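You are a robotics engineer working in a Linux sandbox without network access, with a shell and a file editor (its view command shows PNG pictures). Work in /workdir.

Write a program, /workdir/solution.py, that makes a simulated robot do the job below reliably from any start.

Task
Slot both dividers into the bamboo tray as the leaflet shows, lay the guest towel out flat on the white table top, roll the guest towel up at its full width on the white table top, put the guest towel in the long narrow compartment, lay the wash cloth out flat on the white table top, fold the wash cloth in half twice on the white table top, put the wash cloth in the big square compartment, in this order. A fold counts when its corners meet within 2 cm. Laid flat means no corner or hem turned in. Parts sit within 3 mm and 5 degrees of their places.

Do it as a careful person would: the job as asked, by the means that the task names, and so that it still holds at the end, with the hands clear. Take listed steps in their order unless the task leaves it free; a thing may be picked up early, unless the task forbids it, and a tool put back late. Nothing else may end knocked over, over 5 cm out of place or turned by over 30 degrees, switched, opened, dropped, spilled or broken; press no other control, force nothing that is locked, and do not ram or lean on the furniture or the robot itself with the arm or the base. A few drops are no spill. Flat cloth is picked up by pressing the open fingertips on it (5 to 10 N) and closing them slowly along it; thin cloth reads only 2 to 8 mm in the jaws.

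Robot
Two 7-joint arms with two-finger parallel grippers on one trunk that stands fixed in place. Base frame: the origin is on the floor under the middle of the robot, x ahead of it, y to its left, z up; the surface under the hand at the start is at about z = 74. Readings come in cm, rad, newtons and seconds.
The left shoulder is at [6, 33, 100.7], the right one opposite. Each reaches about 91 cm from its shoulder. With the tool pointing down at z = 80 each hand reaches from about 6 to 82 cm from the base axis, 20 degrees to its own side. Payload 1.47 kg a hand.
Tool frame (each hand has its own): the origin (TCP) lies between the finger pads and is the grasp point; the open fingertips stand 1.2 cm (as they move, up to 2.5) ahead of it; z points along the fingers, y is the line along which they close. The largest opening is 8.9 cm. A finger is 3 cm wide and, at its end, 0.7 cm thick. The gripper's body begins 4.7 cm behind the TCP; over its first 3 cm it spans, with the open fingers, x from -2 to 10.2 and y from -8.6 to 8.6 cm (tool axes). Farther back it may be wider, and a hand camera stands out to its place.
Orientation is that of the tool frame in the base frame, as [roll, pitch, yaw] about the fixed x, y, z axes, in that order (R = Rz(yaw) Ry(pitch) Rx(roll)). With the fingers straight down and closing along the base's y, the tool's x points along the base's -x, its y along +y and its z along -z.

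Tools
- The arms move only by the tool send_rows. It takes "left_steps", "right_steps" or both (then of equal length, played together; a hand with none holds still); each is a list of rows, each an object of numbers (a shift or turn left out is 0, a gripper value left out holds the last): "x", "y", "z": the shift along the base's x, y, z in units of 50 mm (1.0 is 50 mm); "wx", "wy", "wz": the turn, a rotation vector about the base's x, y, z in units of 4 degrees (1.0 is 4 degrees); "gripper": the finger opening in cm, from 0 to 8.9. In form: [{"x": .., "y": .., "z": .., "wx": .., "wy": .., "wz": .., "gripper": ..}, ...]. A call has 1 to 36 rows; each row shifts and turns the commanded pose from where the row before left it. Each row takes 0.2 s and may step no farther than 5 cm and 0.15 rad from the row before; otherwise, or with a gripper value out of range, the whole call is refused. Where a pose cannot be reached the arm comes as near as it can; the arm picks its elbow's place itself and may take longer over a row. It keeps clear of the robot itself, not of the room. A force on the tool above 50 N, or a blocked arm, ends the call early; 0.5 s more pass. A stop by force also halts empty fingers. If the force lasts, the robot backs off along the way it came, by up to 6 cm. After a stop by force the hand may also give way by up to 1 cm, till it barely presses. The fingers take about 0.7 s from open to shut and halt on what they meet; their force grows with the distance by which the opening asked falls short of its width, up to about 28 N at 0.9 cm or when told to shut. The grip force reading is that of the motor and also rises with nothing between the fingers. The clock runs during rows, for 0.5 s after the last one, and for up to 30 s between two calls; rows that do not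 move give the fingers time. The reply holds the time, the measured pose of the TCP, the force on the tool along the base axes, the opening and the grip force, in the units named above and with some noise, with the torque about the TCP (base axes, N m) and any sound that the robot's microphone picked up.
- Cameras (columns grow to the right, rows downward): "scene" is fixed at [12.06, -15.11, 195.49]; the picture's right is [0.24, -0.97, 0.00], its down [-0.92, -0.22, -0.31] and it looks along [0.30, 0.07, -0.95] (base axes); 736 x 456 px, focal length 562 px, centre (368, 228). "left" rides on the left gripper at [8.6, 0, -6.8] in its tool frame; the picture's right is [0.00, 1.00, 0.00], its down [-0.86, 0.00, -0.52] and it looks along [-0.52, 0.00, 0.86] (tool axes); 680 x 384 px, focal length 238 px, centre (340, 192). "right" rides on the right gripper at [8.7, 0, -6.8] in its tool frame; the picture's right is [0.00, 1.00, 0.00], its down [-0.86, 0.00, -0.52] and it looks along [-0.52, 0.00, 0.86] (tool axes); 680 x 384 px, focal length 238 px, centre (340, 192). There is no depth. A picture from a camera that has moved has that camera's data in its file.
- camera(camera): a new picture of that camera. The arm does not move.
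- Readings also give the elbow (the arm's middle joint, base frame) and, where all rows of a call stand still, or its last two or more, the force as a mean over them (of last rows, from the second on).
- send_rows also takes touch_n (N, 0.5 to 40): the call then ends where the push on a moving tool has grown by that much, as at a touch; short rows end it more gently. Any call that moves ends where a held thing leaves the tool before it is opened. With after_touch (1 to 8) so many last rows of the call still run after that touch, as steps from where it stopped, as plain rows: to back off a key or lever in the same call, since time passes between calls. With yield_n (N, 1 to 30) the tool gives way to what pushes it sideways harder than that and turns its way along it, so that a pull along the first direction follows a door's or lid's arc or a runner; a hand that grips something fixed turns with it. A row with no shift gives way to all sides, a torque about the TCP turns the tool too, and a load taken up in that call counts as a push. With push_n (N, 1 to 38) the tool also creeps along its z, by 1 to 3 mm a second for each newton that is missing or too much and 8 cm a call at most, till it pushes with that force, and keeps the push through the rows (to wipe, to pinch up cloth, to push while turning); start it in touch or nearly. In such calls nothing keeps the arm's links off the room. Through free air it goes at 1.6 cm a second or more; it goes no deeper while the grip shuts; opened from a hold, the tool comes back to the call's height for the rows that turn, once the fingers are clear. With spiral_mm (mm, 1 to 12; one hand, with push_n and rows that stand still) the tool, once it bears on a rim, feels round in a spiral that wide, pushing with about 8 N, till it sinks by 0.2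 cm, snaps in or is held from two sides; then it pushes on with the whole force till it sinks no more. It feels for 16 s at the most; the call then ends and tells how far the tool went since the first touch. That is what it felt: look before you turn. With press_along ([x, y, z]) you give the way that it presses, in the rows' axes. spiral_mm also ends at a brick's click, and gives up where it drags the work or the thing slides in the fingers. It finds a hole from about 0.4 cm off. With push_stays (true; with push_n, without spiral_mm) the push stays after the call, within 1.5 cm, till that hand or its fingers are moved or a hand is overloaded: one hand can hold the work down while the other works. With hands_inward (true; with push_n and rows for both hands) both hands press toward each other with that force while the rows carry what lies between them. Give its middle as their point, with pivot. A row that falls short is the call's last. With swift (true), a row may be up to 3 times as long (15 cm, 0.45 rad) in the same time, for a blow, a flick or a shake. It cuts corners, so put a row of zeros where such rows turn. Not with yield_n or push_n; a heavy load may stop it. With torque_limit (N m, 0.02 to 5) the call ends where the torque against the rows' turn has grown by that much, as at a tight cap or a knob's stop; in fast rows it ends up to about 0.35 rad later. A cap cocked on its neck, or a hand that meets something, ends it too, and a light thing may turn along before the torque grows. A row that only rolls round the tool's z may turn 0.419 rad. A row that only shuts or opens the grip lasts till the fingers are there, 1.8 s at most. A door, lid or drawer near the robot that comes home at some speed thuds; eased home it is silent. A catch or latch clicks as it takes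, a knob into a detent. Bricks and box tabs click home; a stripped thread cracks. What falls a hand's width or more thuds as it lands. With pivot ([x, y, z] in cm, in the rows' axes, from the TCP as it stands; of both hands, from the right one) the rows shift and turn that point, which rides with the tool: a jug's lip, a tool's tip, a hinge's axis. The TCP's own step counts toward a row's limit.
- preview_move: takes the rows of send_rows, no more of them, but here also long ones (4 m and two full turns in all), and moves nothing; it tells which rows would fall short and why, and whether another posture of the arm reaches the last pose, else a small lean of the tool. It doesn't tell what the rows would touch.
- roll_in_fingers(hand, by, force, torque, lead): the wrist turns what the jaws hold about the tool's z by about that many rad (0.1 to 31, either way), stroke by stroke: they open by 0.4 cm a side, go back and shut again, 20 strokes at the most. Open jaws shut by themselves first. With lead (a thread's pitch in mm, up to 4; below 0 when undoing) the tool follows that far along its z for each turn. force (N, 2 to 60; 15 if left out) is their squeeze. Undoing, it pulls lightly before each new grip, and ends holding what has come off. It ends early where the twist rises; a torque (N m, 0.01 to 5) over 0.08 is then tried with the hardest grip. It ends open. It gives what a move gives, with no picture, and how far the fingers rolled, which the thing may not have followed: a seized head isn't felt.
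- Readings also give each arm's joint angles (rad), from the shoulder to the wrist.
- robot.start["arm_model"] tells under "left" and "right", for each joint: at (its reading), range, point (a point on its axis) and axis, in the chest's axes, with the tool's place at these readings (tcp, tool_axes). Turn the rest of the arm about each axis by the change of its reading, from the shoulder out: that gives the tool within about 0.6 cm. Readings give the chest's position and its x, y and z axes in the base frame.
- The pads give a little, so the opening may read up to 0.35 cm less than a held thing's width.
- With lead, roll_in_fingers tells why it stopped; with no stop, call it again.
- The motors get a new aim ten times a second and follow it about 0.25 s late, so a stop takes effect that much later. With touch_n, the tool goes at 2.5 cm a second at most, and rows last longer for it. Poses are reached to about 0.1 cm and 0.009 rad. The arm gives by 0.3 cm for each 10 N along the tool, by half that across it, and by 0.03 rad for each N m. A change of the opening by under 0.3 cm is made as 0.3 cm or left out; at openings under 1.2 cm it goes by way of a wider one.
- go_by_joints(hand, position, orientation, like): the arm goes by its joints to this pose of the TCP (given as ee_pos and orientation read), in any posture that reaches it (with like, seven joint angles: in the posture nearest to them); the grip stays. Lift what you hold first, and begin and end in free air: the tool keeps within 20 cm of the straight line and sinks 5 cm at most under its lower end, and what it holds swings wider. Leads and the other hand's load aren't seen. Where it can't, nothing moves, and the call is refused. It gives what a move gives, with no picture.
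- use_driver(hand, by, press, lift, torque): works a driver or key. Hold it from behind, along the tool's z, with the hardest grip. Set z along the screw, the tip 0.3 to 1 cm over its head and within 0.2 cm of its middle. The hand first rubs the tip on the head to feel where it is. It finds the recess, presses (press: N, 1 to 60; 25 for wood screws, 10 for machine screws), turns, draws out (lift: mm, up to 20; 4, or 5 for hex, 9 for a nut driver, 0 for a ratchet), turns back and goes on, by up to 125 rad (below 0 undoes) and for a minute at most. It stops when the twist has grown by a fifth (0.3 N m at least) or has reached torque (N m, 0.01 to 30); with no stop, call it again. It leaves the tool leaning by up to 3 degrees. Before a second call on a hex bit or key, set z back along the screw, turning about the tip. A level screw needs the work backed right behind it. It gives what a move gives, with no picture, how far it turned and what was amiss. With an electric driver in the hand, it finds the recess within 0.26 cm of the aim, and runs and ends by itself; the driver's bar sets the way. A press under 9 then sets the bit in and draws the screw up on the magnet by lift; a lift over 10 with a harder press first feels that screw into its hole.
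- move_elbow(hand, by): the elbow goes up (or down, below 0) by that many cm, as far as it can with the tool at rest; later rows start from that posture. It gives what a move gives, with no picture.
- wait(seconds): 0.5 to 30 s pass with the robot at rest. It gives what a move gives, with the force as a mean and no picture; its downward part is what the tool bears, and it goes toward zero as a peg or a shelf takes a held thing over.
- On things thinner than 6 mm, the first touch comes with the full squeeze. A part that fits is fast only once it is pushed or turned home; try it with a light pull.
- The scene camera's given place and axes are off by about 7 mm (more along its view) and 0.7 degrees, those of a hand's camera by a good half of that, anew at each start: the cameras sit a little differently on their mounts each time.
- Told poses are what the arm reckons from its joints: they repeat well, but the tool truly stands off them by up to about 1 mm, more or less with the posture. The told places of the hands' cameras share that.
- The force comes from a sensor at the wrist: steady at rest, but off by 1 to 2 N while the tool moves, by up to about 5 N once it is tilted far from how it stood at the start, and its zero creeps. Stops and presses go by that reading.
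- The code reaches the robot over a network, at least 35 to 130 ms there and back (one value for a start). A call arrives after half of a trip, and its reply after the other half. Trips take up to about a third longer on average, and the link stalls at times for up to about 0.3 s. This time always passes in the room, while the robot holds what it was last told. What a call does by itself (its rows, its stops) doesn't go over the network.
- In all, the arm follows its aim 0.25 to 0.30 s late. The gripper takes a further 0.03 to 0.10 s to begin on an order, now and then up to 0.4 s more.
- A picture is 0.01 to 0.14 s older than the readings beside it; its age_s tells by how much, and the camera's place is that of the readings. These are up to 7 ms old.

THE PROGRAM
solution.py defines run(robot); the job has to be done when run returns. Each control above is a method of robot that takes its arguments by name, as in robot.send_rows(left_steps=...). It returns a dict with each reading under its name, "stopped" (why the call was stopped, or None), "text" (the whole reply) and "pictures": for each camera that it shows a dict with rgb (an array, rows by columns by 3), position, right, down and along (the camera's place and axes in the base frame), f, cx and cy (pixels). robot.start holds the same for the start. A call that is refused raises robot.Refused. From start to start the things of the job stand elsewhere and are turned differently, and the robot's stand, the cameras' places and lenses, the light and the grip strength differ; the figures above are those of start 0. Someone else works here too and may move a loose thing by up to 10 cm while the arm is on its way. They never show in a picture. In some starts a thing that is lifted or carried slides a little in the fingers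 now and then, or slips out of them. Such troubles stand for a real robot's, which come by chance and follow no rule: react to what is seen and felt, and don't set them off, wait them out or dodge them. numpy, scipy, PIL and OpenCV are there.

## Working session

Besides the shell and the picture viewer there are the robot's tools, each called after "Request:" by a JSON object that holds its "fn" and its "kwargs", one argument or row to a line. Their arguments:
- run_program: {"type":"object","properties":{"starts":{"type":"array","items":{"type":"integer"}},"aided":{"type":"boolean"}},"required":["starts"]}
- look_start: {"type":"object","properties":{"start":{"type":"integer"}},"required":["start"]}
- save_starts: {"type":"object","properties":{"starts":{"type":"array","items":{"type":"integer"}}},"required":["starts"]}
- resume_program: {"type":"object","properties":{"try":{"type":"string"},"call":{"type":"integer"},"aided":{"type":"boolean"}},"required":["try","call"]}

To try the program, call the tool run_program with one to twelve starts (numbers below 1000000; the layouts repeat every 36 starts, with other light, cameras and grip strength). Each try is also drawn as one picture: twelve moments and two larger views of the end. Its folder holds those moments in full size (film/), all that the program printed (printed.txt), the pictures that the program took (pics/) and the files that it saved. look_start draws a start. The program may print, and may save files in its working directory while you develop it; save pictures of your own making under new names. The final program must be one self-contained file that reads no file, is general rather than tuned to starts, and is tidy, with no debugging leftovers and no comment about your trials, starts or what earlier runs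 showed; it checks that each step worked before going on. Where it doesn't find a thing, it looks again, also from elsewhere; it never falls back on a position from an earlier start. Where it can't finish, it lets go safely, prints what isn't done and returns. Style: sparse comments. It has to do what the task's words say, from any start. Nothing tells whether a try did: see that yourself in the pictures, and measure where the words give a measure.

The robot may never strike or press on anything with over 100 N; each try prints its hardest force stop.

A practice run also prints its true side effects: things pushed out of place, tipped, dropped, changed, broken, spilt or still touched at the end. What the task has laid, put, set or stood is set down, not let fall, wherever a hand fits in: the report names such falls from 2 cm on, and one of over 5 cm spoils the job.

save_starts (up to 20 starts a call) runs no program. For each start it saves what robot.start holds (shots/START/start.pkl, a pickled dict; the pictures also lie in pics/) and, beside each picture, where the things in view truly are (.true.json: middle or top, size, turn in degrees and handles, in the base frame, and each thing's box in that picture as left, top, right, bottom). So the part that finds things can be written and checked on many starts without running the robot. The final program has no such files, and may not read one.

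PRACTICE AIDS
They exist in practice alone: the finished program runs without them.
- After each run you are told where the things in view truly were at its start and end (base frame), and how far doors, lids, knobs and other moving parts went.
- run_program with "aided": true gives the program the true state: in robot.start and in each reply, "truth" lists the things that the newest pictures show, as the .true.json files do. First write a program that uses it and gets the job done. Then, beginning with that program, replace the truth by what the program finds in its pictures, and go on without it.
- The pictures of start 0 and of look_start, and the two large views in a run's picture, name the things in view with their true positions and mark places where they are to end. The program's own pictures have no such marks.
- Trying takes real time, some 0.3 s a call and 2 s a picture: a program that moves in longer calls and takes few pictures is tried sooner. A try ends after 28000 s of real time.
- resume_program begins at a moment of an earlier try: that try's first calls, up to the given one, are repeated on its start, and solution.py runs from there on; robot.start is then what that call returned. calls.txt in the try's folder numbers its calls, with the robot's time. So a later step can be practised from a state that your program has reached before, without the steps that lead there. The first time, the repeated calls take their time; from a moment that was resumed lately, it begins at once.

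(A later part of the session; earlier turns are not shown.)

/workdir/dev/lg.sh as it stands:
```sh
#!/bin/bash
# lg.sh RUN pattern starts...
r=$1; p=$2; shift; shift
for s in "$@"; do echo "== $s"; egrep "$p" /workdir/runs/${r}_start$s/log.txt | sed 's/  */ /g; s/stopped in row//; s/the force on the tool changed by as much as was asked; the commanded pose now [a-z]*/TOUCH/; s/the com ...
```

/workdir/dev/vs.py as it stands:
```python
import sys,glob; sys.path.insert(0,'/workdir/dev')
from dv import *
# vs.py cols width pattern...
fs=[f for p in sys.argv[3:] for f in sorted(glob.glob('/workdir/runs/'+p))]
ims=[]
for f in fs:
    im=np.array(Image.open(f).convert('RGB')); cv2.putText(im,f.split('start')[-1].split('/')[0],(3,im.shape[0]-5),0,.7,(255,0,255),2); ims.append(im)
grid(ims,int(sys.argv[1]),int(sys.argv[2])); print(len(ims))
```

Request:
{"fn": "run_program", "kwargs": {
  "starts": [1224,1225,1226,1227,1228,1229,1230,1232,1234,1235,1238,1239],
  "aided": true
}}

```text
start 1224: the program ran to its end; ended at 492 s after 195 calls; force stops 0; side effects: none; picture: runs/065_start1224/film.png
truly, at the start (base frame, cm): bamboo tray middle [51.0, -46.8, 76.2], turned 173.0 degrees; long divider middle [62.0, -7.1, 76.9], turned -108.0 degrees; short divider middle [57.7, -5.6, 76.9], turned -108.0 degrees; guest towel middle [42.9, 31.3, 76.1], its own corners [[31.7, 27.8, 74.5], [45.3, 20.8, 76.9], [54.7, 21.0, 74.8], [34.2, 34.5, 78.6]], 29% lying open; white table top top [64.0, -5.0, 74.0], turned -90.0 degrees; long narrow compartment top [61.0, -47.9, 74.6], turned 173.0 degrees; wash cloth middle [69.7, 21.9, 76.0], its own corners [[74.3, 9.0, 74.3], [72.3, 23.0, 74.3], [72.8, 32.5, 74.3], [59.4, 19.0, 74.8]], 32% lying open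; big square compartment top [46.8, -39.7, 74.6], turned 173.0 degrees; divider rack middle [59.8, -7.1, 74.9], turned -108.0 degrees
truly, at the end (base frame, cm): bamboo tray middle [51.0, -46.8, 76.2], turned 173.0 degrees; long divider middle [62.0, -7.1, 76.9], turned -108.0 degrees; short divider middle [57.7, -5.6, 76.9], turned -108.0 degrees; guest towel middle [78.8, 54.5, 75.7], its own corners [[86.3, 42.6, 74.5], [90.2, 53.5, 77.2], [91.6, 61.3, 74.6], [75.5, 47.6, 79.3]], 33% lying open; white table top top [64.0, -5.0, 74.0], turned -90.0 degrees; long narrow compartment top [61.0, -47.9, 74.6], turned 173.0 degrees; wash cloth middle [46.1, -38.7, 76.8], its own corners [[52.1, -35.1, 74.9], [52.3, -33.5, 74.9], [46.4, -46.6, 75.8], [43.0, -44.9, 75.0]], 19% lying open; big square compartment top [46.7, -39.7, 74.6], turned 173.0 degrees

start 1225: the program ran to its end; ended at 563 s after 225 calls; force stops 0; side effects: none; picture: runs/065_start1225/film.png
truly, at the start (base frame, cm): bamboo tray middle [58.3, -48.8, 76.2], turned -2.0 degrees; long divider middle [71.5, -9.7, 76.9], turned -68.0 degrees; short divider middle [67.3, -11.4, 76.9], turned -68.0 degrees; guest towel middle [52.1, 16.8, 76.2], its own corners [[41.8, 11.4, 74.4], [54.3, 6.8, 77.1], [65.0, 8.3, 74.9], [43.2, 19.4, 78.3]], 28% lying open; white table top top [74.0, -15.0, 74.0], turned -90.0 degrees; long narrow compartment top [48.3, -48.4, 74.6], turned -2.0 degrees; wash cloth middle [84.6, 14.7, 75.9], its own corners [[87.4, 1.5, 74.3], [87.5, 15.4, 74.2], [90.4, 24.0, 74.3], [73.0, 12.7, 74.8]], 33% lying open; big square compartment top [63.2, -55.4, 74.6], turned -2.0 degrees
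truly, at the end (base frame, cm): bamboo tray middle [58.3, -48.8, 76.2], turned -2.0 degrees; long divider middle [71.5, -10.0, 76.9], turned -70.0 degrees; short divider middle [67.3, -11.6, 76.9], turned -69.0 degrees; guest towel middle [79.1, 47.5, 75.9], its own corners [[75.7, 34.2, 74.6], [85.7, 40.9, 77.5], [93.1, 43.1, 74.9], [68.9, 47.2, 77.4]], 31% lying open; white table top top [74.0, -15.0, 74.0], turned -90.0 degrees; long narrow compartment top [48.3, -48.4, 74.6], turned -2.0 degrees; wash cloth middle [56.1, 22.0, 74.3], its own corners [[41.8, 9.1, 74.3], [69.1, 7.4, 74.4], [70.4, 34.9, 74.6], [43.2, 36.5, 74.3]], 100% lying open; big square compartment top [63.2, -55.4, 74.6], turned -2.0 degrees; divider rack middle [69.9, -11.5, 74.9], turned -69.0 degrees

start 1226: the program ran to its end; ended at 409 s after 173 calls; force stops 0; side effects: none; picture: runs/065_start1226/film.png
truly, at the start (base frame, cm): bamboo tray middle [51.9, -58.6, 76.2], turned -5.0 degrees; long divider middle [60.6, -15.0, 76.9], turned -101.0 degrees; short divider middle [56.1, -14.1, 76.9], turned -101.0 degrees; guest towel middle [41.2, 18.2, 76.2], its own corners [[29.7, 14.0, 74.4], [41.5, 8.5, 77.5], [54.5, 8.5, 74.4], [33.2, 21.2, 78.9]], 28% lying open; white table top top [64.0, -15.0, 74.0], turned -90.0 degrees; long narrow compartment top [41.8, -57.8, 74.6], turned -5.0 degrees; wash cloth middle [73.5, 16.7, 76.0], its own corners [[84.4, 8.9, 74.3], [74.9, 19.2, 74.2], [70.6, 27.7, 74.3], [66.9, 7.1, 74.8]], 34% lying open; big square compartment top [56.4, -65.5, 74.6], turned -5.0 degrees; divider rack middle [58.4, -15.3, 74.9], turned -101.0 degrees
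truly, at the end (base frame, cm): bamboo tray middle [51.9, -58.6, 76.2], turned -5.0 degrees; long divider middle [60.6, -15.0, 76.9], turned -101.0 degrees; short divider middle [56.1, -14.1, 76.9], turned -101.0 degrees; guest towel middle [77.9, 45.7, 75.9], its own corners [[74.4, 32.2, 74.6], [81.9, 37.1, 76.7], [90.9, 40.5, 74.7], [68.9, 46.9, 79.2]], 29% lying open; white table top top [64.0, -15.0, 74.0], turned -90.0 degrees; long narrow compartment top [41.8, -57.8, 74.6], turned -5.0 degrees; wash cloth middle [55.9, -65.2, 76.1], its own corners [[60.7, -73.0, 75.4], [61.1, -72.4, 76.2], [62.0, -70.7, 76.3], [58.6, -71.9, 74.9]], 26% lying open; big square compartment top [56.4, -65.5, 74.6], turned -5.0 degrees; leaflet middle [84.7, -58.0, 87.3], turned -93.0 degrees

start 1227: the program ran to its end; ended at 525 s after 227 calls; force stops 0; side effects: none; picture: runs/065_start1227/film.png
truly, at the start (base frame, cm): bamboo tray middle [53.1, -46.8, 76.2], turned 176.0 degrees; long divider middle [77.8, -7.2, 76.9], turned -72.0 degrees; short divider middle [73.5, -8.6, 76.9], turned -72.0 degrees; guest towel middle [47.3, 29.7, 76.2], its own corners [[36.3, 25.3, 74.4], [46.4, 20.2, 76.1], [60.4, 20.1, 74.4], [39.2, 32.9, 78.7]], 28% lying open; white table top top [69.0, -5.0, 74.0], turned -90.0 degrees; long narrow compartment top [63.1, -47.5, 74.6], turned 176.0 degrees; wash cloth middle [80.4, 25.1, 75.9], its own corners [[88.5, 14.1, 74.3], [82.2, 26.8, 74.3], [80.7, 36.1, 74.3], [70.0, 19.3, 74.9]], 34% lying open; big square compartment top [48.5, -40.0, 74.6], turned 176.0 degrees
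truly, at the end (base frame, cm): bamboo tray middle [53.0, -46.8, 76.2], turned 176.0 degrees; long divider middle [77.8, -7.2, 76.9], turned -72.0 degrees; short divider middle [73.5, -8.6, 76.9], turned -72.0 degrees; guest towel middle [79.5, 55.9, 75.8], its own corners [[67.0, 48.1, 74.4], [75.4, 47.8, 77.1], [90.7, 46.8, 74.6], [72.4, 62.4, 77.0]], 32% lying open; white table top top [69.0, -5.0, 74.0], turned -90.0 degrees; long narrow compartment top [63.1, -47.5, 74.6], turned 176.0 degrees; wash cloth middle [48.4, -39.5, 76.7], its own corners [[53.7, -45.4, 75.1], [53.1, -44.9, 77.3], [52.9, -46.2, 75.9], [52.9, -45.9, 75.3]], 21% lying open; big square compartment top [48.5, -39.9, 74.6], turned 176.0 degrees
/workdir/dev/clothlog.py:15: RuntimeWarning: divide by zero encountered in scalar divide
  im=sample(c.view.pic['rgb'],project(c.view.pic,g.points(LYING))); im=np.clip(im*(200/np.percentile(im,85)),0,255).astype(np.uint8)[::-1,::-1].copy()
/workdir/dev/clothlog.py:15: RuntimeWarning: invalid value encountered in multiply
  im=sample(c.view.pic['rgb'],project(c.view.pic,g.points(LYING))); im=np.clip(im*(200/np.percentile(im,85)),0,255).astype(np.uint8)[::-1,::-1].copy()
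/workdir/dev/clothlog.py:15: RuntimeWarning: invalid value encountered in cast
  im=sample(c.view.pic['rgb'],project(c.view.pic,g.points(LYING))); im=np.clip(im*(200/np.percentile(im,85)),0,255).astype(np.uint8)[::-1,::-1].copy()

start 1228: the program ran to its end; ended at 528 s after 214 calls; force stops 0; side effects: none; picture: runs/065_start1228/film.png
truly, at the start (base frame, cm): bamboo tray middle [54.8, -59.0, 76.2], turned -75.0 degrees; long divider middle [67.0, -10.5, 76.9], turned -80.0 degrees; short divider middle [62.4, -11.3, 76.9], turned -80.0 degrees; guest towel middle [48.7, 22.0, 76.2], its own corners [[37.5, 18.1, 74.5], [51.7, 12.2, 76.8], [61.2, 11.9, 74.4], [40.8, 24.8, 78.7]], 28% lying open; white table top top [69.0, -15.0, 74.0], turned -90.0 degrees; long narrow compartment top [52.2, -49.3, 74.6], turned -75.0 degrees; wash cloth middle [76.2, 11.2, 76.0], its own corners [[81.3, -0.6, 74.3], [78.8, 12.7, 74.2], [79.7, 21.6, 74.3], [65.2, 7.1, 74.8]], 32% lying open; big square compartment top [49.9, -65.6, 74.6], turned -75.0 degrees; divider rack middle [65.0, -11.6, 74.9], turned -80.0 degrees
truly, at the end (base frame, cm): bamboo tray middle [54.8, -59.0, 76.2], turned -75.0 degrees; long divider middle [67.0, -10.5, 76.9], turned -80.0 degrees; short divider middle [62.4, -11.3, 76.9], turned -80.0 degrees; guest towel middle [79.2, 46.8, 75.9], its own corners [[75.0, 33.8, 74.5], [85.9, 38.5, 77.3], [92.7, 41.3, 74.5], [70.2, 48.2, 77.7]], 30% lying open; white table top top [69.0, -15.0, 74.0], turned -90.0 degrees; long narrow compartment top [52.2, -49.3, 74.6], turned -75.0 degrees; wash cloth middle [51.1, 24.5, 75.6], its own corners [[60.0, 20.5, 75.4], [58.0, 19.6, 75.9], [58.7, 21.4, 76.0], [59.7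, 21.9, 74.3]], 24% lying open; big square compartment top [49.9, -65.6, 74.6], turned -75.0 degrees; divider rack middle [65.0, -11.6, 74.9], turned -80.0 degrees
/workdir/dev/clothlog.py:15: RuntimeWarning: divide by zero encountered in scalar divide
  im=sample(c.view.pic['rgb'],project(c.view.pic,g.points(LYING))); im=np.clip(im*(200/np.percentile(im,85)),0,255).astype(np.uint8)[::-1,::-1].copy()
/workdir/dev/clothlog.py:15: RuntimeWarning: invalid value encountered in multiply
  im=sample(c.view.pic['rgb'],project(c.view.pic,g.points(LYING))); im=np.clip(im*(200/np.percentile(im,85)),0,255).astype(np.uint8)[::-1,::-1].copy()
/workdir/dev/clothlog.py:15: RuntimeWarning: invalid value encountered in cast
  im=sample(c.view.pic['rgb'],project(c.view.pic,g.points(LYING))); im=np.clip(im*(200/np.percentile(im,85)),0,255).astype(np.uint8)[::-1,::-1].copy()

start 1229: the program ran to its end; ended at 301 s after 131 calls; force stops 0; side effects: none; picture: runs/065_start1229/film.png
truly, at the start (base frame, cm): bamboo tray middle [44.3, -43.4, 76.2], turned 87.0 degrees; long divider middle [60.7, -8.3, 76.9], turned -98.0 degrees; short divider middle [56.2, -7.7, 76.9], turned -98.0 degrees; guest towel middle [36.6, 28.4, 76.2], its own corners [[25.5, 24.4, 74.4], [39.5, 18.8, 77.1], [49.3, 18.1, 74.4], [27.7, 30.9, 78.6]], 29% lying open; white table top top [59.0, -10.0, 74.0], turned -90.0 degrees; long narrow compartment top [43.9, -53.4, 74.6], turned 87.0 degrees; wash cloth middle [65.3, 15.6, 76.1], its own corners [[75.6, 7.0, 74.3], [67.3, 18.0, 74.2], [64.4, 26.2, 74.3], [56.7, 7.7, 74.7]], 33% lying open; big square compartment top [51.0, -38.6, 74.6], turned 87.0 degrees; divider rack middle [58.6, -8.8, 74.9], turned -98.0 degrees
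truly, at the end (base frame, cm): bamboo tray middle [44.3, -43.4, 76.2], turned 87.0 degrees; long divider middle [60.7, -8.3, 76.9], turned -98.0 degrees; short divider middle [56.2, -7.7, 76.9], turned -98.0 degrees; guest towel middle [73.9, 53.7, 75.4], its own corners [[61.2, 39.3, 74.5], [80.4, 47.2, 76.1], [91.5, 54.2, 74.3], [67.3, 50.1, 77.2]], 41% lying open; white table top top [59.0, -10.0, 74.0], turned -90.0 degrees; long narrow compartment top [43.9, -53.4, 74.6], turned 87.0 degrees; wash cloth middle [51.4, -38.9, 76.5], its own corners [[55.1, -46.9, 74.9], [51.9, -44.2, 74.9], [53.8, -45.6, 77.1], [54.3, -47.3, 76.2]], 22% lying open; big square compartment top [51.0, -38.6, 74.6], turned 87.0 degrees; divider rack middle [58.6, -8.8, 74.9], turned -98.0 degrees; leaflet middle [81.3, -53.3, 87.3], turned -91.0 degrees

start 1230: the program ran to its end; ended at 521 s after 235 calls; force stops 0; side effects: none; picture: runs/065_start1230/film.png
truly, at the start (base frame, cm): bamboo tray middle [54.4, -48.4, 76.2], turned -177.0 degrees; long divider middle [69.9, -9.3, 76.9], turned -68.0 degrees; short divider middle [65.7, -11.0, 76.9], turned -68.0 degrees; guest towel middle [48.0, 25.9, 76.1], its own corners [[36.7, 22.2, 74.5], [51.0, 15.9, 76.8], [60.6, 15.5, 74.4], [40.0, 29.5, 78.9]], 29% lying open; white table top top [69.0, -10.0, 74.0], turned -90.0 degrees; long narrow compartment top [64.5, -47.9, 74.6], turned -177.0 degrees; wash cloth middle [76.4, 23.8, 76.1], its own corners [[85.7, 14.3, 74.3], [77.8, 25.9, 74.3], [75.2, 34.1, 74.7], [69.6, 17.1, 74.8]], 29% lying open; big square compartment top [49.0, -42.2, 74.6], turned -177.0 degrees; divider rack middle [68.3, -10.8, 74.9], turned -68.0 degrees
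truly, at the end (base frame, cm): bamboo tray middle [54.4, -48.4, 76.2], turned -177.0 degrees; long divider middle [69.9, -9.3, 76.9], turned -68.0 degrees; short divider middle [65.7, -11.0, 76.9], turned -68.0 degrees; guest towel middle [78.8, 50.4, 75.9], its own corners [[75.8, 37.2, 74.5], [85.4, 43.4, 77.6], [90.4, 44.3, 74.3], [70.1, 50.4, 79.0]], 30% lying open; white table top top [69.0, -10.0, 74.0], turned -90.0 degrees; long narrow compartment top [64.4, -47.9, 74.6], turned -177.0 degrees; wash cloth middle [48.8, -42.4, 76.4], its own corners [[55.6, -48.7, 75.4], [51.9, -47.7, 77.1], [53.4, -49.6, 76.2], [53.7, -49.3, 75.4]], 24% lying open; big square compartment top [49.0, -42.2, 74.6], turned -177.0 degrees
/workdir/dev/clothlog.py:15: RuntimeWarning: divide by zero encountered in scalar divide
  im=sample(c.view.pic['rgb'],project(c.view.pic,g.points(LYING))); im=np.clip(im*(200/np.percentile(im,85)),0,255).astype(np.uint8)[::-1,::-1].copy()
/workdir/dev/clothlog.py:15: RuntimeWarning: invalid value encountered in multiply
  im=sample(c.view.pic['rgb'],project(c.view.pic,g.points(LYING))); im=np.clip(im*(200/np.percentile(im,85)),0,255).astype(np.uint8)[::-1,::-1].copy()
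/workdir/dev/clothlog.py:15: RuntimeWarning: invalid value encountered in cast
  im=sample(c.view.pic['rgb'],project(c.view.pic,g.points(LYING))); im=np.clip(im*(200/np.percentile(im,85)),0,255).astype(np.uint8)[::-1,::-1].copy()

start 1232: the program ran to its end; ended at 522 s after 216 calls; force stops 0; side effects: none; picture: runs/065_start1232/film.png
truly, at the start (base frame, cm): bamboo tray middle [48.1, -42.7, 76.2], turned 4.0 degrees; long divider middle [59.6, -4.1, 76.9], turned -115.0 degrees; short divider middle [55.5, -2.2, 76.9], turned -115.0 degrees; guest towel middle [43.3, 34.0, 76.2], its own corners [[32.6, 29.6, 74.4], [43.9, 24.2, 77.2], [56.5, 24.6, 74.5], [33.8, 36.2, 78.4]], 29% lying open; white table top top [64.0, -5.0, 74.0], turned -90.0 degrees; long narrow compartment top [38.1, -43.4, 74.6], turned 4.0 degrees; wash cloth middle [71.0, 23.5, 76.0], its own corners [[76.8, 11.8, 74.3], [73.5, 25.0, 74.3], [74.0, 34.0, 74.7], [60.3, 17.8, 74.8]], 33% lying open; big square compartment top [53.6, -48.8, 74.6], turned 4.0 degrees; divider rack middle [57.4, -3.9, 74.9], turned -115.0 degrees
truly, at the end (base frame, cm): bamboo tray middle [48.1, -42.7, 76.2], turned 4.0 degrees; long divider middle [59.6, -4.1, 76.9], turned -115.0 degrees; short divider middle [55.5, -2.2, 76.9], turned -115.0 degrees; guest towel middle [78.5, 55.1, 75.8], its own corners [[69.4, 41.3, 74.6], [82.9, 47.3, 77.4], [92.0, 50.0, 74.6], [69.3, 54.2, 78.5]], 33% lying open; white table top top [64.0, -5.0, 74.0], turned -90.0 degrees; long narrow compartment top [38.1, -43.4, 74.6], turned 4.0 degrees; wash cloth middle [50.0, 29.8, 75.7], its own corners [[50.8, 30.0, 74.4], [57.0, 24.2, 74.3], [57.0, 23.9, 74.8], [56.8, 25.1,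 76.2]], 25% lying open; big square compartment top [53.6, -48.8, 74.6], turned 4.0 degrees; divider rack middle [57.4, -3.9, 74.9], turned -115.0 degrees
/workdir/dev/clothlog.py:15: RuntimeWarning: divide by zero encountered in scalar divide
  im=sample(c.view.pic['rgb'],project(c.view.pic,g.points(LYING))); im=np.clip(im*(200/np.percentile(im,85)),0,255).astype(np.uint8)[::-1,::-1].copy()
/workdir/dev/clothlog.py:15: RuntimeWarning: invalid value encountered in multiply
  im=sample(c.view.pic['rgb'],project(c.view.pic,g.points(LYING))); im=np.clip(im*(200/np.percentile(im,85)),0,255).astype(np.uint8)[::-1,::-1].copy()
/workdir/dev/clothlog.py:15: RuntimeWarning: invalid value encountered in cast
  im=sample(c.view.pic['rgb'],project(c.view.pic,g.points(LYING))); im=np.clip(im*(200/np.percentile(im,85)),0,255).astype(np.uint8)[::-1,::-1].copy()

start 1234: the program ran to its end; ended at 532 s after 215 calls; force stops 0; side effects: none; picture: runs/065_start1234/film.png
truly, at the start (base frame, cm): bamboo tray middle [53.6, -49.6, 76.2], turned -93.0 degrees; long divider middle [66.8, -11.7, 76.9], turned -85.0 degrees; short divider middle [62.2, -12.1, 76.9], turned -85.0 degrees; guest towel middle [42.9, 33.5, 76.1], its own corners [[31.4, 30.6, 74.5], [44.6, 26.2, 75.4], [53.5, 22.3, 74.8], [37.1, 38.6, 75.9]], 28% lying open; white table top top [64.0, -5.0, 74.0], turned -90.0 degrees; long narrow compartment top [54.1, -39.6, 74.6], turned -93.0 degrees; wash cloth middle [72.5, 20.6, 76.2], its own corners [[79.4, 9.0, 74.3], [74.7, 22.7, 74.2], [73.3, 30.8, 74.9], [65.2, 15.7, 74.7]], 29% lying open; big square compartment top [46.8, -54.3, 74.6], turned -93.0 degrees; divider rack middle [64.8, -12.7, 74.9], turned -85.0 degrees
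truly, at the end (base frame, cm): bamboo tray middle [53.6, -49.6, 76.2], turned -93.0 degrees; long divider middle [66.8, -11.7, 76.9], turned -85.0 degrees; short divider middle [62.2, -12.1, 76.9], turned -85.0 degrees; guest towel middle [76.7, 53.5, 75.6], its own corners [[59.9, 45.3, 74.5], [81.1, 47.7, 76.9], [88.8, 44.6, 74.7], [69.5, 58.0, 75.7]], 38% lying open; white table top top [64.0, -5.0, 74.0], turned -90.0 degrees; long narrow compartment top [54.1, -39.6, 74.6], turned -93.0 degrees; wash cloth middle [44.9, 21.9, 74.7], its own corners [[55.5, 31.9, 75.1], [46.1, 38.3, 74.3], [48.0, 12.9, 74.3], [51.3, 5.8, 74.4]], 59% lying open; big square compartment top [46.8, -54.3, 74.6], turned -93.0 degrees; divider rack middle [64.8, -12.7, 74.9], turned -85.0 degrees
/workdir/dev/clothlog.py:15: RuntimeWarning: divide by zero encountered in scalar divide
  im=sample(c.view.pic['rgb'],project(c.view.pic,g.points(LYING))); im=np.clip(im*(200/np.percentile(im,85)),0,255).astype(np.uint8)[::-1,::-1].copy()
/workdir/dev/clothlog.py:15: RuntimeWarning: invalid value encountered in multiply
  im=sample(c.view.pic['rgb'],project(c.view.pic,g.points(LYING))); im=np.clip(im*(200/np.percentile(im,85)),0,255).astype(np.uint8)[::-1,::-1].copy()
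/workdir/dev/clothlog.py:15: RuntimeWarning: invalid value encountered in cast
  im=sample(c.view.pic['rgb'],project(c.view.pic,g.points(LYING))); im=np.clip(im*(200/np.percentile(im,85)),0,255).astype(np.uint8)[::-1,::-1].copy()

start 1235: the program ran to its end; ended at 475 s after 190 calls; force stops 0; side effects: none; picture: runs/065_start1235/film.png
truly, at the start (base frame, cm): bamboo tray middle [61.2, -52.5, 76.2], turned 94.0 degrees; long divider middle [70.1, -10.4, 76.9], turned -79.0 degrees; short divider middle [65.6, -11.3, 76.9], turned -79.0 degrees; guest towel middle [51.5, 28.1, 76.1], its own corners [[41.0, 23.6, 74.5], [53.7, 18.3, 77.5], [64.3, 19.2, 74.8], [43.7, 32.6, 76.6]], 28% lying open; white table top top [74.0, -5.0, 74.0], turned -90.0 degrees; long narrow compartment top [61.9, -62.6, 74.6], turned 94.0 degrees; wash cloth middle [82.6, 22.9, 76.0], its own corners [[89.6, 11.5, 74.3], [85.2, 24.9, 74.2], [84.2, 33.2, 74.7], [72.6, 18.7, 74.8]], 30% lying open; big square compartment top [67.4, -47.1, 74.6], turned 94.0 degrees; divider rack middle [68.2, -11.6, 74.9], turned -79.0 degrees
truly, at the end (base frame, cm): bamboo tray middle [61.2, -52.5, 76.2], turned 94.0 degrees; long divider middle [70.1, -10.4, 76.9], turned -79.0 degrees; short divider middle [65.6, -11.3, 76.9], turned -79.0 degrees; guest towel middle [78.6, 53.9, 75.8], its own corners [[72.3, 42.0, 74.6], [83.0, 44.4, 77.4], [91.7, 47.9, 74.9], [69.2, 55.8, 77.2]], 31% lying open; white table top top [74.0, -5.0, 74.0], turned -90.0 degrees; long narrow compartment top [61.9, -62.6, 74.6], turned 94.0 degrees; wash cloth middle [67.6, -47.0, 76.4], its own corners [[73.6, -49.7, 77.1], [74.4, -52.9, 75.6], [74.5, -53.0, 74.9], [73.0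, -49.4, 74.8]], 24% lying open; big square compartment top [67.4, -47.1, 74.6], turned 94.0 degrees; leaflet middle [96.5, -47.1, 87.3], turned -93.0 degrees; divider rack middle [68.2, -11.6, 74.9], turned -79.0 degrees

start 1238: the program ran to its end; ended at 522 s after 220 calls; force stops 0; side effects: none; picture: runs/065_start1238/film.png
truly, at the start (base frame, cm): bamboo tray middle [46.4, -46.8, 76.2], turned -172.0 degrees; long divider middle [66.9, -12.0, 76.9], turned -91.0 degrees; short divider middle [62.3, -11.9, 76.9], turned -91.0 degrees; guest towel middle [36.8, 25.7, 76.2], its own corners [[25.5, 22.2, 74.5], [38.1, 15.3, 77.4], [49.0, 15.5, 74.7], [27.8, 28.0, 78.1]], 29% lying open; white table top top [59.0, -10.0, 74.0], turned -90.0 degrees; long narrow compartment top [56.4, -45.4, 74.6], turned -172.0 degrees; wash cloth middle [68.9, 21.9, 76.0], its own corners [[77.9, 12.2, 74.3], [71.0, 23.8, 74.3], [68.9, 32.3, 74.9], [62.0, 15.9, 74.7]], 31% lying open; big square compartment top [40.5, -41.1, 74.6], turned -172.0 degrees; divider rack middle [64.8, -12.7, 74.9], turned -91.0 degrees
truly, at the end (base frame, cm): bamboo tray middle [46.4, -46.8, 76.2], turned -172.0 degrees; long divider middle [66.9, -12.0, 76.9], turned -91.0 degrees; short divider middle [62.3, -11.9, 76.9], turned -91.0 degrees; guest towel middle [73.8, 51.4, 75.7], its own corners [[65.9, 38.5, 74.5], [79.9, 41.2, 77.0], [86.5, 45.4, 74.7], [66.0, 49.2, 77.4]], 35% lying open; white table top top [59.0, -10.0, 74.0], turned -90.0 degrees; long narrow compartment top [56.4, -45.4, 74.6], turned -172.0 degrees; wash cloth middle [39.9, -41.3, 76.4], its own corners [[45.2, -46.5, 74.9], [46.0, -45.3, 77.1], [46.0, -47.3, 76.2],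 [46.2, -46.8, 75.3]], 21% lying open; big square compartment top [40.5, -41.1, 74.6], turned -172.0 degrees

start 1239: the program ran to its end; ended at 390 s after 160 calls; force stops 0; side effects: none; picture: runs/065_start1239/film.png
truly, at the start (base frame, cm): bamboo tray middle [49.8, -34.6, 76.2], turned -9.0 degrees; long divider middle [75.4, -0.2, 76.9], turned -80.0 degrees; short divider middle [70.9, -0.9, 76.9], turned -80.0 degrees; guest towel middle [42.2, 45.4, 76.2], its own corners [[31.0, 41.8, 74.4], [45.3, 35.6, 76.8], [54.6, 35.0, 74.6], [33.8, 48.6, 78.9]], 29% lying open; white table top top [64.0, 5.0, 74.0], turned -90.0 degrees; long narrow compartment top [39.9, -33.1, 74.6], turned -9.0 degrees; wash cloth middle [74.1, 36.8, 76.0], its own corners [[76.8, 23.7, 74.3], [76.8, 37.3, 74.3], [79.1, 45.8, 74.5], [62.2, 35.3, 74.8]], 32% lying open; big square compartment top [53.8, -41.8, 74.6], turned -9.0 degrees
truly, at the end (base frame, cm): bamboo tray middle [49.8, -34.6, 76.2], turned -9.0 degrees; long divider middle [75.4, -0.2, 76.9], turned -80.0 degrees; short divider middle [70.9, -0.9, 76.9], turned -80.0 degrees; guest towel middle [79.4, 64.3, 75.5], its own corners [[66.1, 53.4, 74.5], [83.5, 52.9, 76.9], [94.1, 58.5, 74.6], [70.7, 65.4, 76.7]], 39% lying open; white table top top [64.0, 5.0, 74.0], turned -90.0 degrees; long narrow compartment top [39.9, -33.1, 74.6], turned -9.0 degrees; wash cloth middle [53.7, -41.2, 76.8], its own corners [[59.4, -43.7, 74.9], [59.4, -47.6, 74.9], [59.3, -47.6, 75.5], [58.5, -46.4, 76.8]], 19% lying open; big square compartment top [53.8, -41.8, 74.6], turned -9.0 degrees; leaflet middle [81.5, -41.1, 87.3], turned -86.0 degrees
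```

```bash
cd /workdir; S=$(ls runs | grep 065_ | sed 's/.*start//'); W=150 dev/lg.sh 065 'FOLD1|TIDY|STOWED|EXC|STOP|LOST|flatten|set_down' $S
```

```text
== 1224
[66 144s] set_down 
[97 221s] flatten -> Shape 
[111 258s] FOLD1 False 13.8x28.5 gap1.5 [0. -1.3] [-1.8 -1.3]
[156 387s] flatten -> Shape 
[170 424s] FOLD1 True 14.3x28.2 gap1.4 [1.8 -1.9] [0. -1.2]
[182 458s] TIDY False [14.5 2.2 6.4 8.5 13.8 0.5 35.4] max 1.9 s[1.3 0. 0.6 1.2] t[0. 0.1 0.1 1.6]
[195 492s] STOWED A 1 False 1.9>14.7 12.7x13.9 top 6.6 off [0.4 -0.] F [1. -0. 5.] tray 0.1 img 2
== 1225
[65 140s] LOST wash cloth ('left', 'right') [0.72, 0.04]
[69 156s] set_down 
[134 306s] set_down 
[147 341s] set_down 
[158 370s] set_down 
[171 404s] set_down 
[182 434s] set_down 
== 1226
[68 140s] set_down 
[134 311s] flatten -> Shape 
[148 345s] FOLD1 True 13.7x28.0 gap0.6 [-0.1 -0.6] [-0.5 -0.5]
[160 377s] TIDY False [13.9 11.3 2.2 3.3 14.4 1.1 148.9] max 2.2 s[0.5 0. 0.6 2.1] t[0.3 0.8 0.6 0.]
[173 409s] STOWED C 1 False 2.2>3.6 14.0x13.8 top 3.9 off [0.1 0.2] F [0. -0. 4.] tray 0.1 img 2
== 1227
[74 153s] set_down 
[87 183s] set_down 
[136 319s] flatten -> Shape 
[150 354s] FOLD1 True 13.8x28.2 gap0.9 [0.5 -1.5] [0. -0.9]
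[162 388s] TIDY True [14.4 13.1 0.9 1. 14.1 0.7 176.3] max 1.2 s[1.2 0.4 0. 0.8] t[0.3 0.3 0. 0.8]
[175 417s] STOWED D 1 False 1.2>2.0 11.0x14.7 top 5.0 off [-0.7 -0.4] F [-0. -2. 7.] tray 0.1 img 2
[188 444s] STOWED A 2 False 2.0>1.2 13.8x13.5 top 5.1 off [1.3 -0.2] F [2. -1. 5.] tray 0.0 img 3
[201 473s] STOWED B 3 False 1.2>1.0 14.1x12.1 top 5.0 off [-0.1 0.8] F [0. -0. 4.] tray 0.0 img 4
[214 500s] STOWED C 4 False 1.0>1.4 14.1x12.6 top 4.6 off [0.3 0.6] F [0. 0. 3.] tray 0.0 img 5
[227 525s] STOWED D 5 False 1.4>1.3 11.9x14.2 top 5.3 off [-0.2 0.5] F [-0. -3. 8.] tray 0.0 img 6
== 1228
[99 229s] flatten -> Shape 
[113 267s] FOLD1 True 13.9x27.5 gap0.8 [0.2 -1.7] [0.1 -0.4]
[125 300s] TIDY True [13.7 11.7 1.4 1.4 14.4 1.2 147.5] max 1.5 s[0.4 0. 0.3 1.5] t[0.5 0.4 0.8 0.]
[138 334s] STOWED A 1 False 1.5>1.3 13.7x12.2 top 5.2 off [0.2 -0.3] F [2. 0. 7.] tray 0.1 img 2
[151 361s] STOWED B 2 False 1.3>1.4 14.3x11.3 top 5.5 off [-0.2 -0.1] F [0. 1. 5.] tray 0.0 img 3
[164 388s] STOWED C 3 False 1.4>1.5 14.5x11.6 top 4.9 off [0. 1.1] F [1. -0. 4.] tray 0.0 img 4
[174 409s] EXC  4 (right hand): the held thing left the tool;
[176 414s] set_down 
[191 463s] set_down 
== 1229
[69 148s] set_down 
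[91 199s] flatten -> Shape 
[96 219s] STOP {} out of reach (([28.06, 33.82, 79.58]), ([0.3, -1.3, -0.1])) (([27.55, 12.74, 79.69]), ([0.5, 1.1, -0.6]))
[106 238s] FOLD1 True 14.1x28.2 gap1.1 [1.6 -1.6] [0.4 -1.1]
[118 270s] TIDY True [14.4 12.3 1.7 2.2 13.9 0.5 141.7] max 2.0 s[1.7 0.6 0. 1.6] t[0.4 0. 0.7 1.7]
[131 301s] STOWED B 1 False 2.0>4.2 14.1x12.2 top 5.1 off [0.1 -0.2] F [2. 0. 5.] tray 0.1 img 2
== 1230
[92 203s] flatten -> Shape 
[106 239s] FOLD1 True 13.9x28.2 gap0.8 [0.8 -1.1] [-0.8 -0.7]
[118 271s] TIDY False [14.4 11.9 2.2 2.4 13.7 0.5 119.2] max 2.0 s[1.1 0.4 0. 1.8] t[0. 0.9 0.6 1.3]
[131 302s] STOWED C 1 False 2.0>2.5 14.6x12.7 top 4.2 off [-0.1 0.6] F [2. 0. 5.] tray 0.1 img 2
[144 326s] STOWED D 2 False 2.5>2.7 12.2x14.0 top 5.2 off [-0.2 -0.1] F [1. -2. 9.] tray 0.0 img 3
[157 354s] STOWED A 3 False 2.7>2.4 14.2x13.0 top 4.9 off [0.7 0.8] F [2. 0. 5.] tray 0.0 img 4
[170 382s] STOWED B 4 False 2.4>2.1 14.6x11.9 top 5.4 off [-0.2 -0.1] F [1. -0. 4.] tray 0.0 img 5
[183 411s] STOWED C 5 False 2.1>2.5 14.9x11.1 top 5.0 off [-0.1 0.5] F [1. 0. 4.] tray 0.0 img 6
[196 436s] STOWED D 6 False 2.5>3.3 13.8x14.3 top 4.3 off [1.1 0.4] F [1. -2. 5.] tray 0.0 img 7
[209 464s] STOWED A 7 False 3.3>3.1 14.2x12.7 top 4.7 off [-0.1 0.4] F [2. 0. 3.] tray 0.0 img 8
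[222 493s] STOWED B 8 False 3.1>3.1 14.1x12.7 top 4.8 off [0. -0.1] F [1. 0. 4.] tray 0.0 img 9
[235 521s] STOWED C 9 False 3.1>3.8 14.1x12.6 top 5.2 off [-0.1 -0.1] F [2. 1. 3.] tray 0.0 img 10
== 1232
[99 228s] flatten -> Shape 
[113 265s] FOLD1 True 13.8x27.9 gap0.8 [0.4 -1.1] [0.1 -0.6]
[125 297s] TIDY True [14.2 11.9 2. 2. 14.2 1. 161.3] max 1.5 s[0.8 0.2 0. 1.5] t[0.1 0.1 0.1 0.]
[138 328s] STOWED A 1 False 1.5>2.4 14.7x11.5 top 5.1 off [0. 0.3] F [2. -0. 6.] tray 0.1 img 2
[151 356s] STOWED B 2 False 2.4>2.5 15.2x10.5 top 5.0 off [-0.3 0.7] F [1. -1. 4.] tray 0.0 img 3
[164 384s] STOWED C 3 False 2.5>2.2 14.8x11.1 top 4.6 off [-0.1 0.] F [1. -0. 3.] tray 0.0 img 4
[174 405s] EXC  4 (right hand): the held thing left the tool;
[176 411s] set_down 
[191 456s] set_down 
== 1234
[88 183s] flatten -> Shape 
[102 218s] FOLD1 True 14.0x28.2 gap1.3 [1.1 -1.3] [-1.4 -1.]
[114 250s] TIDY False [14.3 11.8 2.1 5.7 13.8 0.6 127.4] max 1.6 s[1.2 0.1 0. 1.3] t[0. 1.2 0.5 1.2]
[127 282s] STOWED C 1 False 1.6>2.9 15.1x12.9 top 5.0 off [-0.3 -1.1] F [0. 1. 5.] tray 0.0 img 2
[137 304s] EXC  4 (right hand): the held thing left the tool;
[139 308s] set_down 
[154 354s] set_down 
== 1235
[151 374s] flatten -> Shape 
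[165 410s] FOLD1 True 13.9x28.0 gap0.7 [0.1 -1.1] [0.2 -0.5]
[177 446s] TIDY False [14.4 11.3 2.7 3.8 13.8 0.4 143.1] max 2.6 s[0.6 0. 0. 2.6] t[0.1 0. 0.2 0.5]
[190 474s] STOWED D 1 False 2.6>3.9 12.8x14.7 top 4.2 off [-0.2 -0.5] F [1. -2. 9.] tray 0.1 img 2
== 1238
[127 303s] flatten -> Shape 
[143 346s] FOLD1 True 13.6x27.9 gap0.5 [0.1 -0.9] [0.2 -0.5]
[155 380s] TIDY True [14.1 12.2 1.5 1.6 13.7 0.6 160.3] max 1.4 s[0.7 0.2 0. 1.4] t[0.1 0. 0.4 0.5]
[168 411s] STOWED C 1 True 1.4>1.7 14.3x13.1 top 4.0 off [-0.1 -0.1] F [0. 1. 4.] tray 0.1 img 2
[181 436s] STOWED D 2 True 1.7>1.9 14.2x14.1 top 3.4 off [1.1 0.5] F [-0. -2. 5.] tray 0.0 img 3
[194 464s] STOWED A 3 False 1.9>2.1 14.7x12.1 top 4.5 off [-0. 1.1] F [2. 0. 6.] tray 0.0 img 4
[207 492s] STOWED B 4 False 2.1>1.9 14.9x11.6 top 4.6 off [0.1 -0.1] F [0. 1. 4.] tray 0.0 img 5
[220 521s] STOWED C 5 False 1.9>2.0 14.9x11.6 top 4.7 off [0.2 0.7] F [1. 0. 3.] tray 0.0 img 6
== 1239
[119 281s] flatten -> Shape 
[135 324s] FOLD1 True 13.8x28.1 gap1.0 [1. -1.] [0.6 -0.7]
[147 359s] TIDY True [14.4 12.7 1.4 1.7 13.9 0.6 159.6] max 1.3 s[1. 0.1 0. 0.8] t[0.6 0. 0.3 1.1]
[160 390s] STOWED D 1 False 1.3>3.9 10.3x14.8 top 5.4 off [-0.1 -0.3] F [0. -3. 8.] tray 0.1 img 2
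```

```bash
cd /workdir; python3 dev/vs.py 8 180 '065_start1227/m0[1-3].png' '065_start1228/m0[1-3].png' '065_start1224/m0*.png' '065_start1226/m0*.png' '065_start1229/m0*.png' '065_start1230/m0[1-2].png' '065_start1232/m0[1-2].png' '065_start1234/m0*.png' '065_start1235/m0*.png' '065_start1238/m0[1-4].png' '065_start1239/m0*.png'; W=170 dev/lg.sh 065 '.' 1225 | head -90
```

```text
26
== 1225
[24 42s] find_lane (39.25, 55.00, 42.75, 9.10)
[31 52s] look 1 g a0.28 0.28 o[43.4 20.5] -28d 23.5x17.2 gap7.4 80.1
[34 61s] pinch [('l', 1.68, 0.0)]
[36 70s] slide 
[40 77s] look 2 g a0.30 0.31 o[70.5 43.5] 27d 21.5x19.4 gap7.5 79.3
[40 77s] park 
[47 86s] look 3 w a0.33 0.33 o[74.6 15.] -6d 16.6x20.9 gap7.6 79.5
[50 96s] pinch [('l', 1.44, 0.31)]
[52 103s] slide 
[56 111s] look 4 w a0.41 0.42 o[48.3 30.5] -30d 23.8x17.2 gap5.0 79.0
[60 130s] pinch [('3@0.4', 0.76, 0.01), ('0@0.3', 0.4, 0.15)]
[63 136s] pull_taut -> 24.95 ('(29.60)', [0.76, 0.32])
[65 140s] LOST wash cloth ('left', 'right') [0.72, 0.04]
[69 156s] set_down 
[73 162s] look 5 w a0.40 0.41 o[57.2 31.6] -37d 16.3x22.1 gap4.9 77.6
[77 177s] pinch [('-', 1.24, 0.02), ('0@1.2', 0.79, 0.22)]
[80 181s] pull_taut -> 16.01 ('(29.60)', [1.2, 0.72])
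[82 185s] pull_taut -> 16.44 ('(41.03)', [1.2, 0.72])
[84 192s] lay ('(16.44, False)', [1.2, 0.68])
[89 201s] look 6 w a0.62 0.62 o[52.1 14.6] 35d 23.8x22.5 gap6.3 78.1
[93 215s] pinch [('1@0.1', 0.48, 0.02), ('-', 0.68, 0.01)]
[96 220s] pull_taut -> 16.36 ('(29.60)', [0.29, 0.65])
[98 224s] pull_taut -> 16.92 ('(41.03)', [0.29, 0.65])
[100 231s] lay ('(16.92, False)', [0.29, 0.65])
[105 240s] look 7 w a0.68 0.68 o[48.1 18.6] 10d 23.3x22.7 gap2.1 78.6
[109 254s] pinch [('2@0.4', 0.36, 0.02), ('3@0.3', 0.89, 0.01)]
[112 258s] pull_taut -> 19.39 ('(29.60)', [0.32, 0.68])
[114 262s] pull_taut -> 19.68 ('(41.03)', [0.32, 0.65])
[116 269s] lay ('(19.68, False)', [0.32, 0.6])
[127 284s] look 8 w a0.61 0.62 o[55.7 12.2] 33d 22.7x24.0 gap7.1 77.9
[130 294s] pinch [('1@0.1', 5.88, 0.0), ('0@0.6', 5.96, 0.0)]
[134 306s] set_down 
[140 318s] look 9 w a0.61 0.61 o[55.7 12.2] 33d 22.6x24.0 gap7.0 77.9
[143 328s] pinch [('1@0.3', 5.92, 0.01), ('0@0.8', 5.96, 0.01)]
[147 341s] set_down 
[151 349s] look 10 w a0.61 0.61 o[55.7 12.2] 33d 22.6x24.2 gap7.0 77.9
[154 358s] pinch [('1@0.2', 5.96, 0.0), ('0@0.6', 5.92, 0.0)]
[158 370s] set_down 
[164 382s] look 11 w a0.61 0.61 o[55.8 12.3] 33d 22.6x24.2 gap7.1 77.9
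[167 392s] pinch [('1@0.2', 6.04, 0.01), ('0@0.6', 6.0, 0.01)]
[171 404s] set_down 
[175 411s] look 12 w a0.62 0.61 o[55.8 12.2] 33d 22.6x24.4 gap7.2 77.9
[178 422s] pinch [('1@0.2', 5.92, 0.0), ('0@0.5', 5.88, 0.01)]
[182 434s] set_down 
[188 447s] look 13 w a0.62 0.61 o[55.9 12.2] 33d 22.5x24.4 gap7.2 77.9
[192 465s] pinch [('l', 0.36, 0.01)]
[195 476s] shake_out layered=False [0.36]
[199 485s] look 14 w a0.40 0.41 o[44.2 24.6] 7d 15.6x28.3 gap8.3 76.9
[203 500s] pinch [('-', 0.53, 0.01), ('-', 0.84, 0.02)]
[206 504s] pull_taut -> 22.66 ('(29.60)', [0.53, 0.76])
[208 508s] pull_taut -> 22.68 ('(41.03)', [0.53, 0.76])
[210 515s] lay ('(22.68, False)', [0.48, 0.68])
[215 526s] look 15 w a0.95 0.92 o[49. 22.2] 0d 26.2x27.6 gap0.8 76.2
[219 545s] pinch [('3@0.3', 0.48, 0.01), ('0@0.4', 0.55, 0.0)]
[222 551s] pull_taut -> 23.63 ('(41.03)', [0.48, 0.55])
[224 560s] lay ('(23.63, True)', [0.48, 0.53])
[225 563s] END time cap
```

View /workdir/dev/a.png

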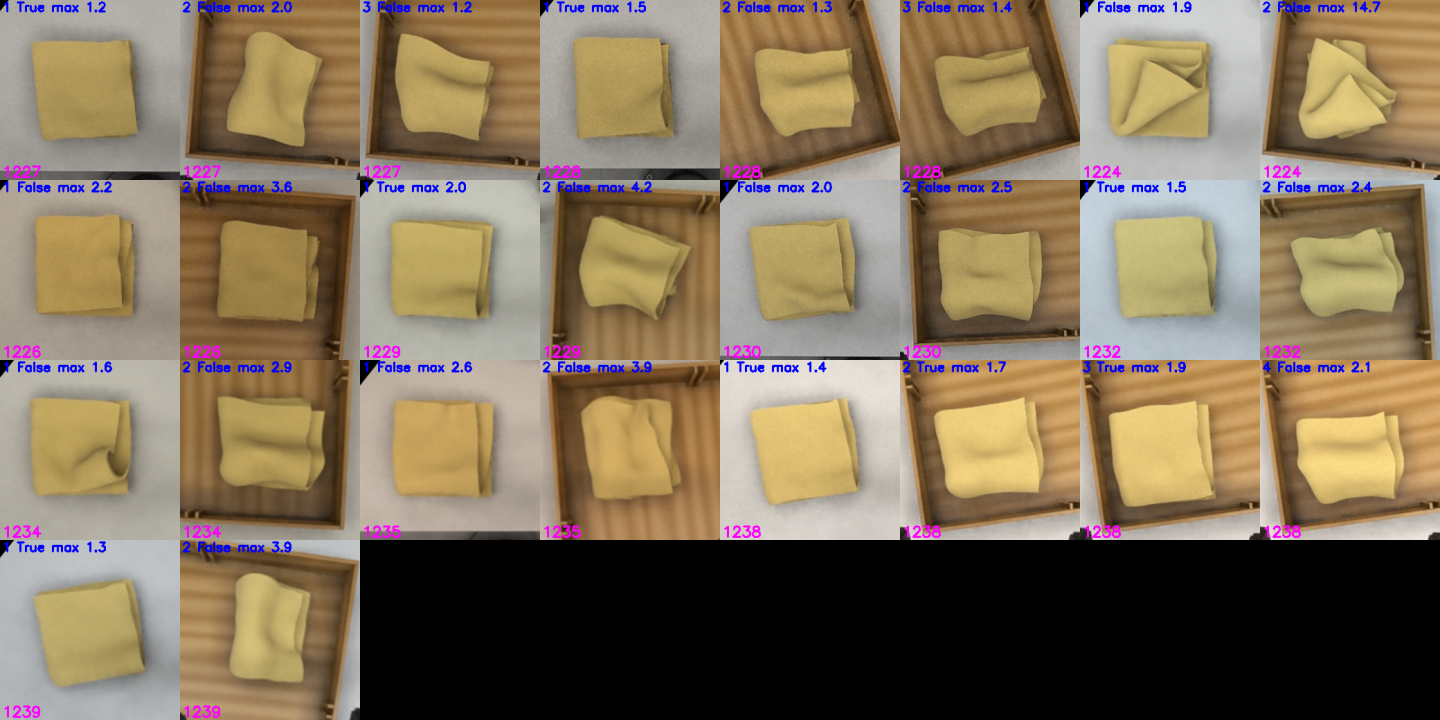

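```bash
cd /workdir; S=$(ls runs | grep 065_ | sed 's/.*start//'); for s in $S; do egrep 'TIDY|TRAY|STOWED' runs/065_start$s/log.txt | head -3 | sed 's/.*max/max/; s/.*STOWED \(.\).*/\1/' | tr '\n' '|'; echo " $s"; done; python3 dev/vs.py 5 300 '065_start1225/v0[89]w.png' '065_start1225/v1[0-2]w.png'; sed -n '128,134p' runs/065_start1225/calls.txt | cut -c1-400; grep -c set_down runs/06[2-5]*/log.txt | tr '\n' ' ' | sed 's/runs.//g; s/.log.txt//g'
```

```text
max 1.9 s[1.3 0.  0.6 1.2] t[0.  0.1 0.1 1.6]|max 14.7 s[13.4 11.7  1.5  0. ] t[0.  0.1 8.8 5.3]|A| 1224
 1225
max 2.2 s[0.5 0.  0.6 2.1] t[0.3 0.8 0.6 0. ]|max 3.6 s[1.  0.  0.6 2.4] t[3.3 1.2 0.8 0. ]|C| 1226
max 1.2 s[1.2 0.4 0.  0.8] t[0.3 0.3 0.  0.8]|max 2.0 s[1.8 0.2 0.  0.9] t[0.  0.8 0.8 1.3]|D| 1227
max 1.5 s[0.4 0.  0.3 1.5] t[0.5 0.4 0.8 0. ]|max 1.3 s[0.3 0.  0.1 1.2] t[0.3 0.  1.  0.5]|A| 1228
max 2.0 s[1.7 0.6 0.  1.6] t[0.4 0.  0.7 1.7]|max 4.2 s[2.2 0.6 0.  1.5] t[3.9 0.  0.6 1.6]|B| 1229
max 2.0 s[1.1 0.4 0.  1.8] t[0.  0.9 0.6 1.3]|max 2.5 s[1.  0.6 0.  1.7] t[1.4 2.4 0.  1. ]|C| 1230
max 1.5 s[0.8 0.2 0.  1.5] t[0.1 0.1 0.1 0. ]|max 2.4 s[1.  0.8 0.  2.4] t[0.  0.8 1.3 0.9]|A| 1232
max 1.6 s[1.2 0.1 0.  1.3] t[0.  1.2 0.5 1.2]|max 2.9 s[1.5 0.3 0.  2. ] t[0.  2.6 2.  1.7]|C| 1234
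max 2.6 s[0.6 0.  0.  2.6] t[0.1 0.  0.2 0.5]|max 3.9 s[3.8 0.  0.1 3.4] t[1.  0.  0.1 0.5]|D| 1235
max 1.4 s[0.7 0.2 0.  1.4] t[0.1 0.  0.4 0.5]|max 1.7 s[1.2 0.8 0.  1.7] t[1.5 0.  0.5 0.2]|C| 1238
max 1.3 s[1.  0.1 0.  0.8] t[0.6 0.  0.3 1.1]|max 3.9 s[3.9 0.  0.  1.1] t[0.4 0.  0.1 1. ]|D| 1239
5
128 289.6 s send_rows
129 292.5 s send_rows
130 293.6 s send_rows
131 295.6 s send_rows
132 299.8 s send_rows
133 301.8 s send_rows
134 306.4 s send_rows
062_start0:1 062_start1:0 062_start10:1 062_start11:0 062_start12:1 062_start14:0 062_start2:1 062_start3:5 062_start4:0 062_start5:1 062_start6:0 062_start8:0 063_start0:0 063_start1:0 063_start10:0 063_start11:1 063_start12:0 063_start14:0 063_start15:2 063_start2:1 063_start4:0 063_start5:2 063_start6:1 063_start8:0 064_start17:0 064_start18:2 064_start20:0 064_start21:0 064_start22:1 064_start23:2 064_start24:0 064_start25:0 064_start26:0 064_start27:0 064_start29:0 064_start30:1 065_start1224:1 065_start1225:6 065_start1226:1 065_start1227:2 065_start1228:2 065_start1229:1 065_start1230:0 065_start1232:2 065_start1234:2 065_start1235:0 065_start1238:0 065_start1239:0 
```

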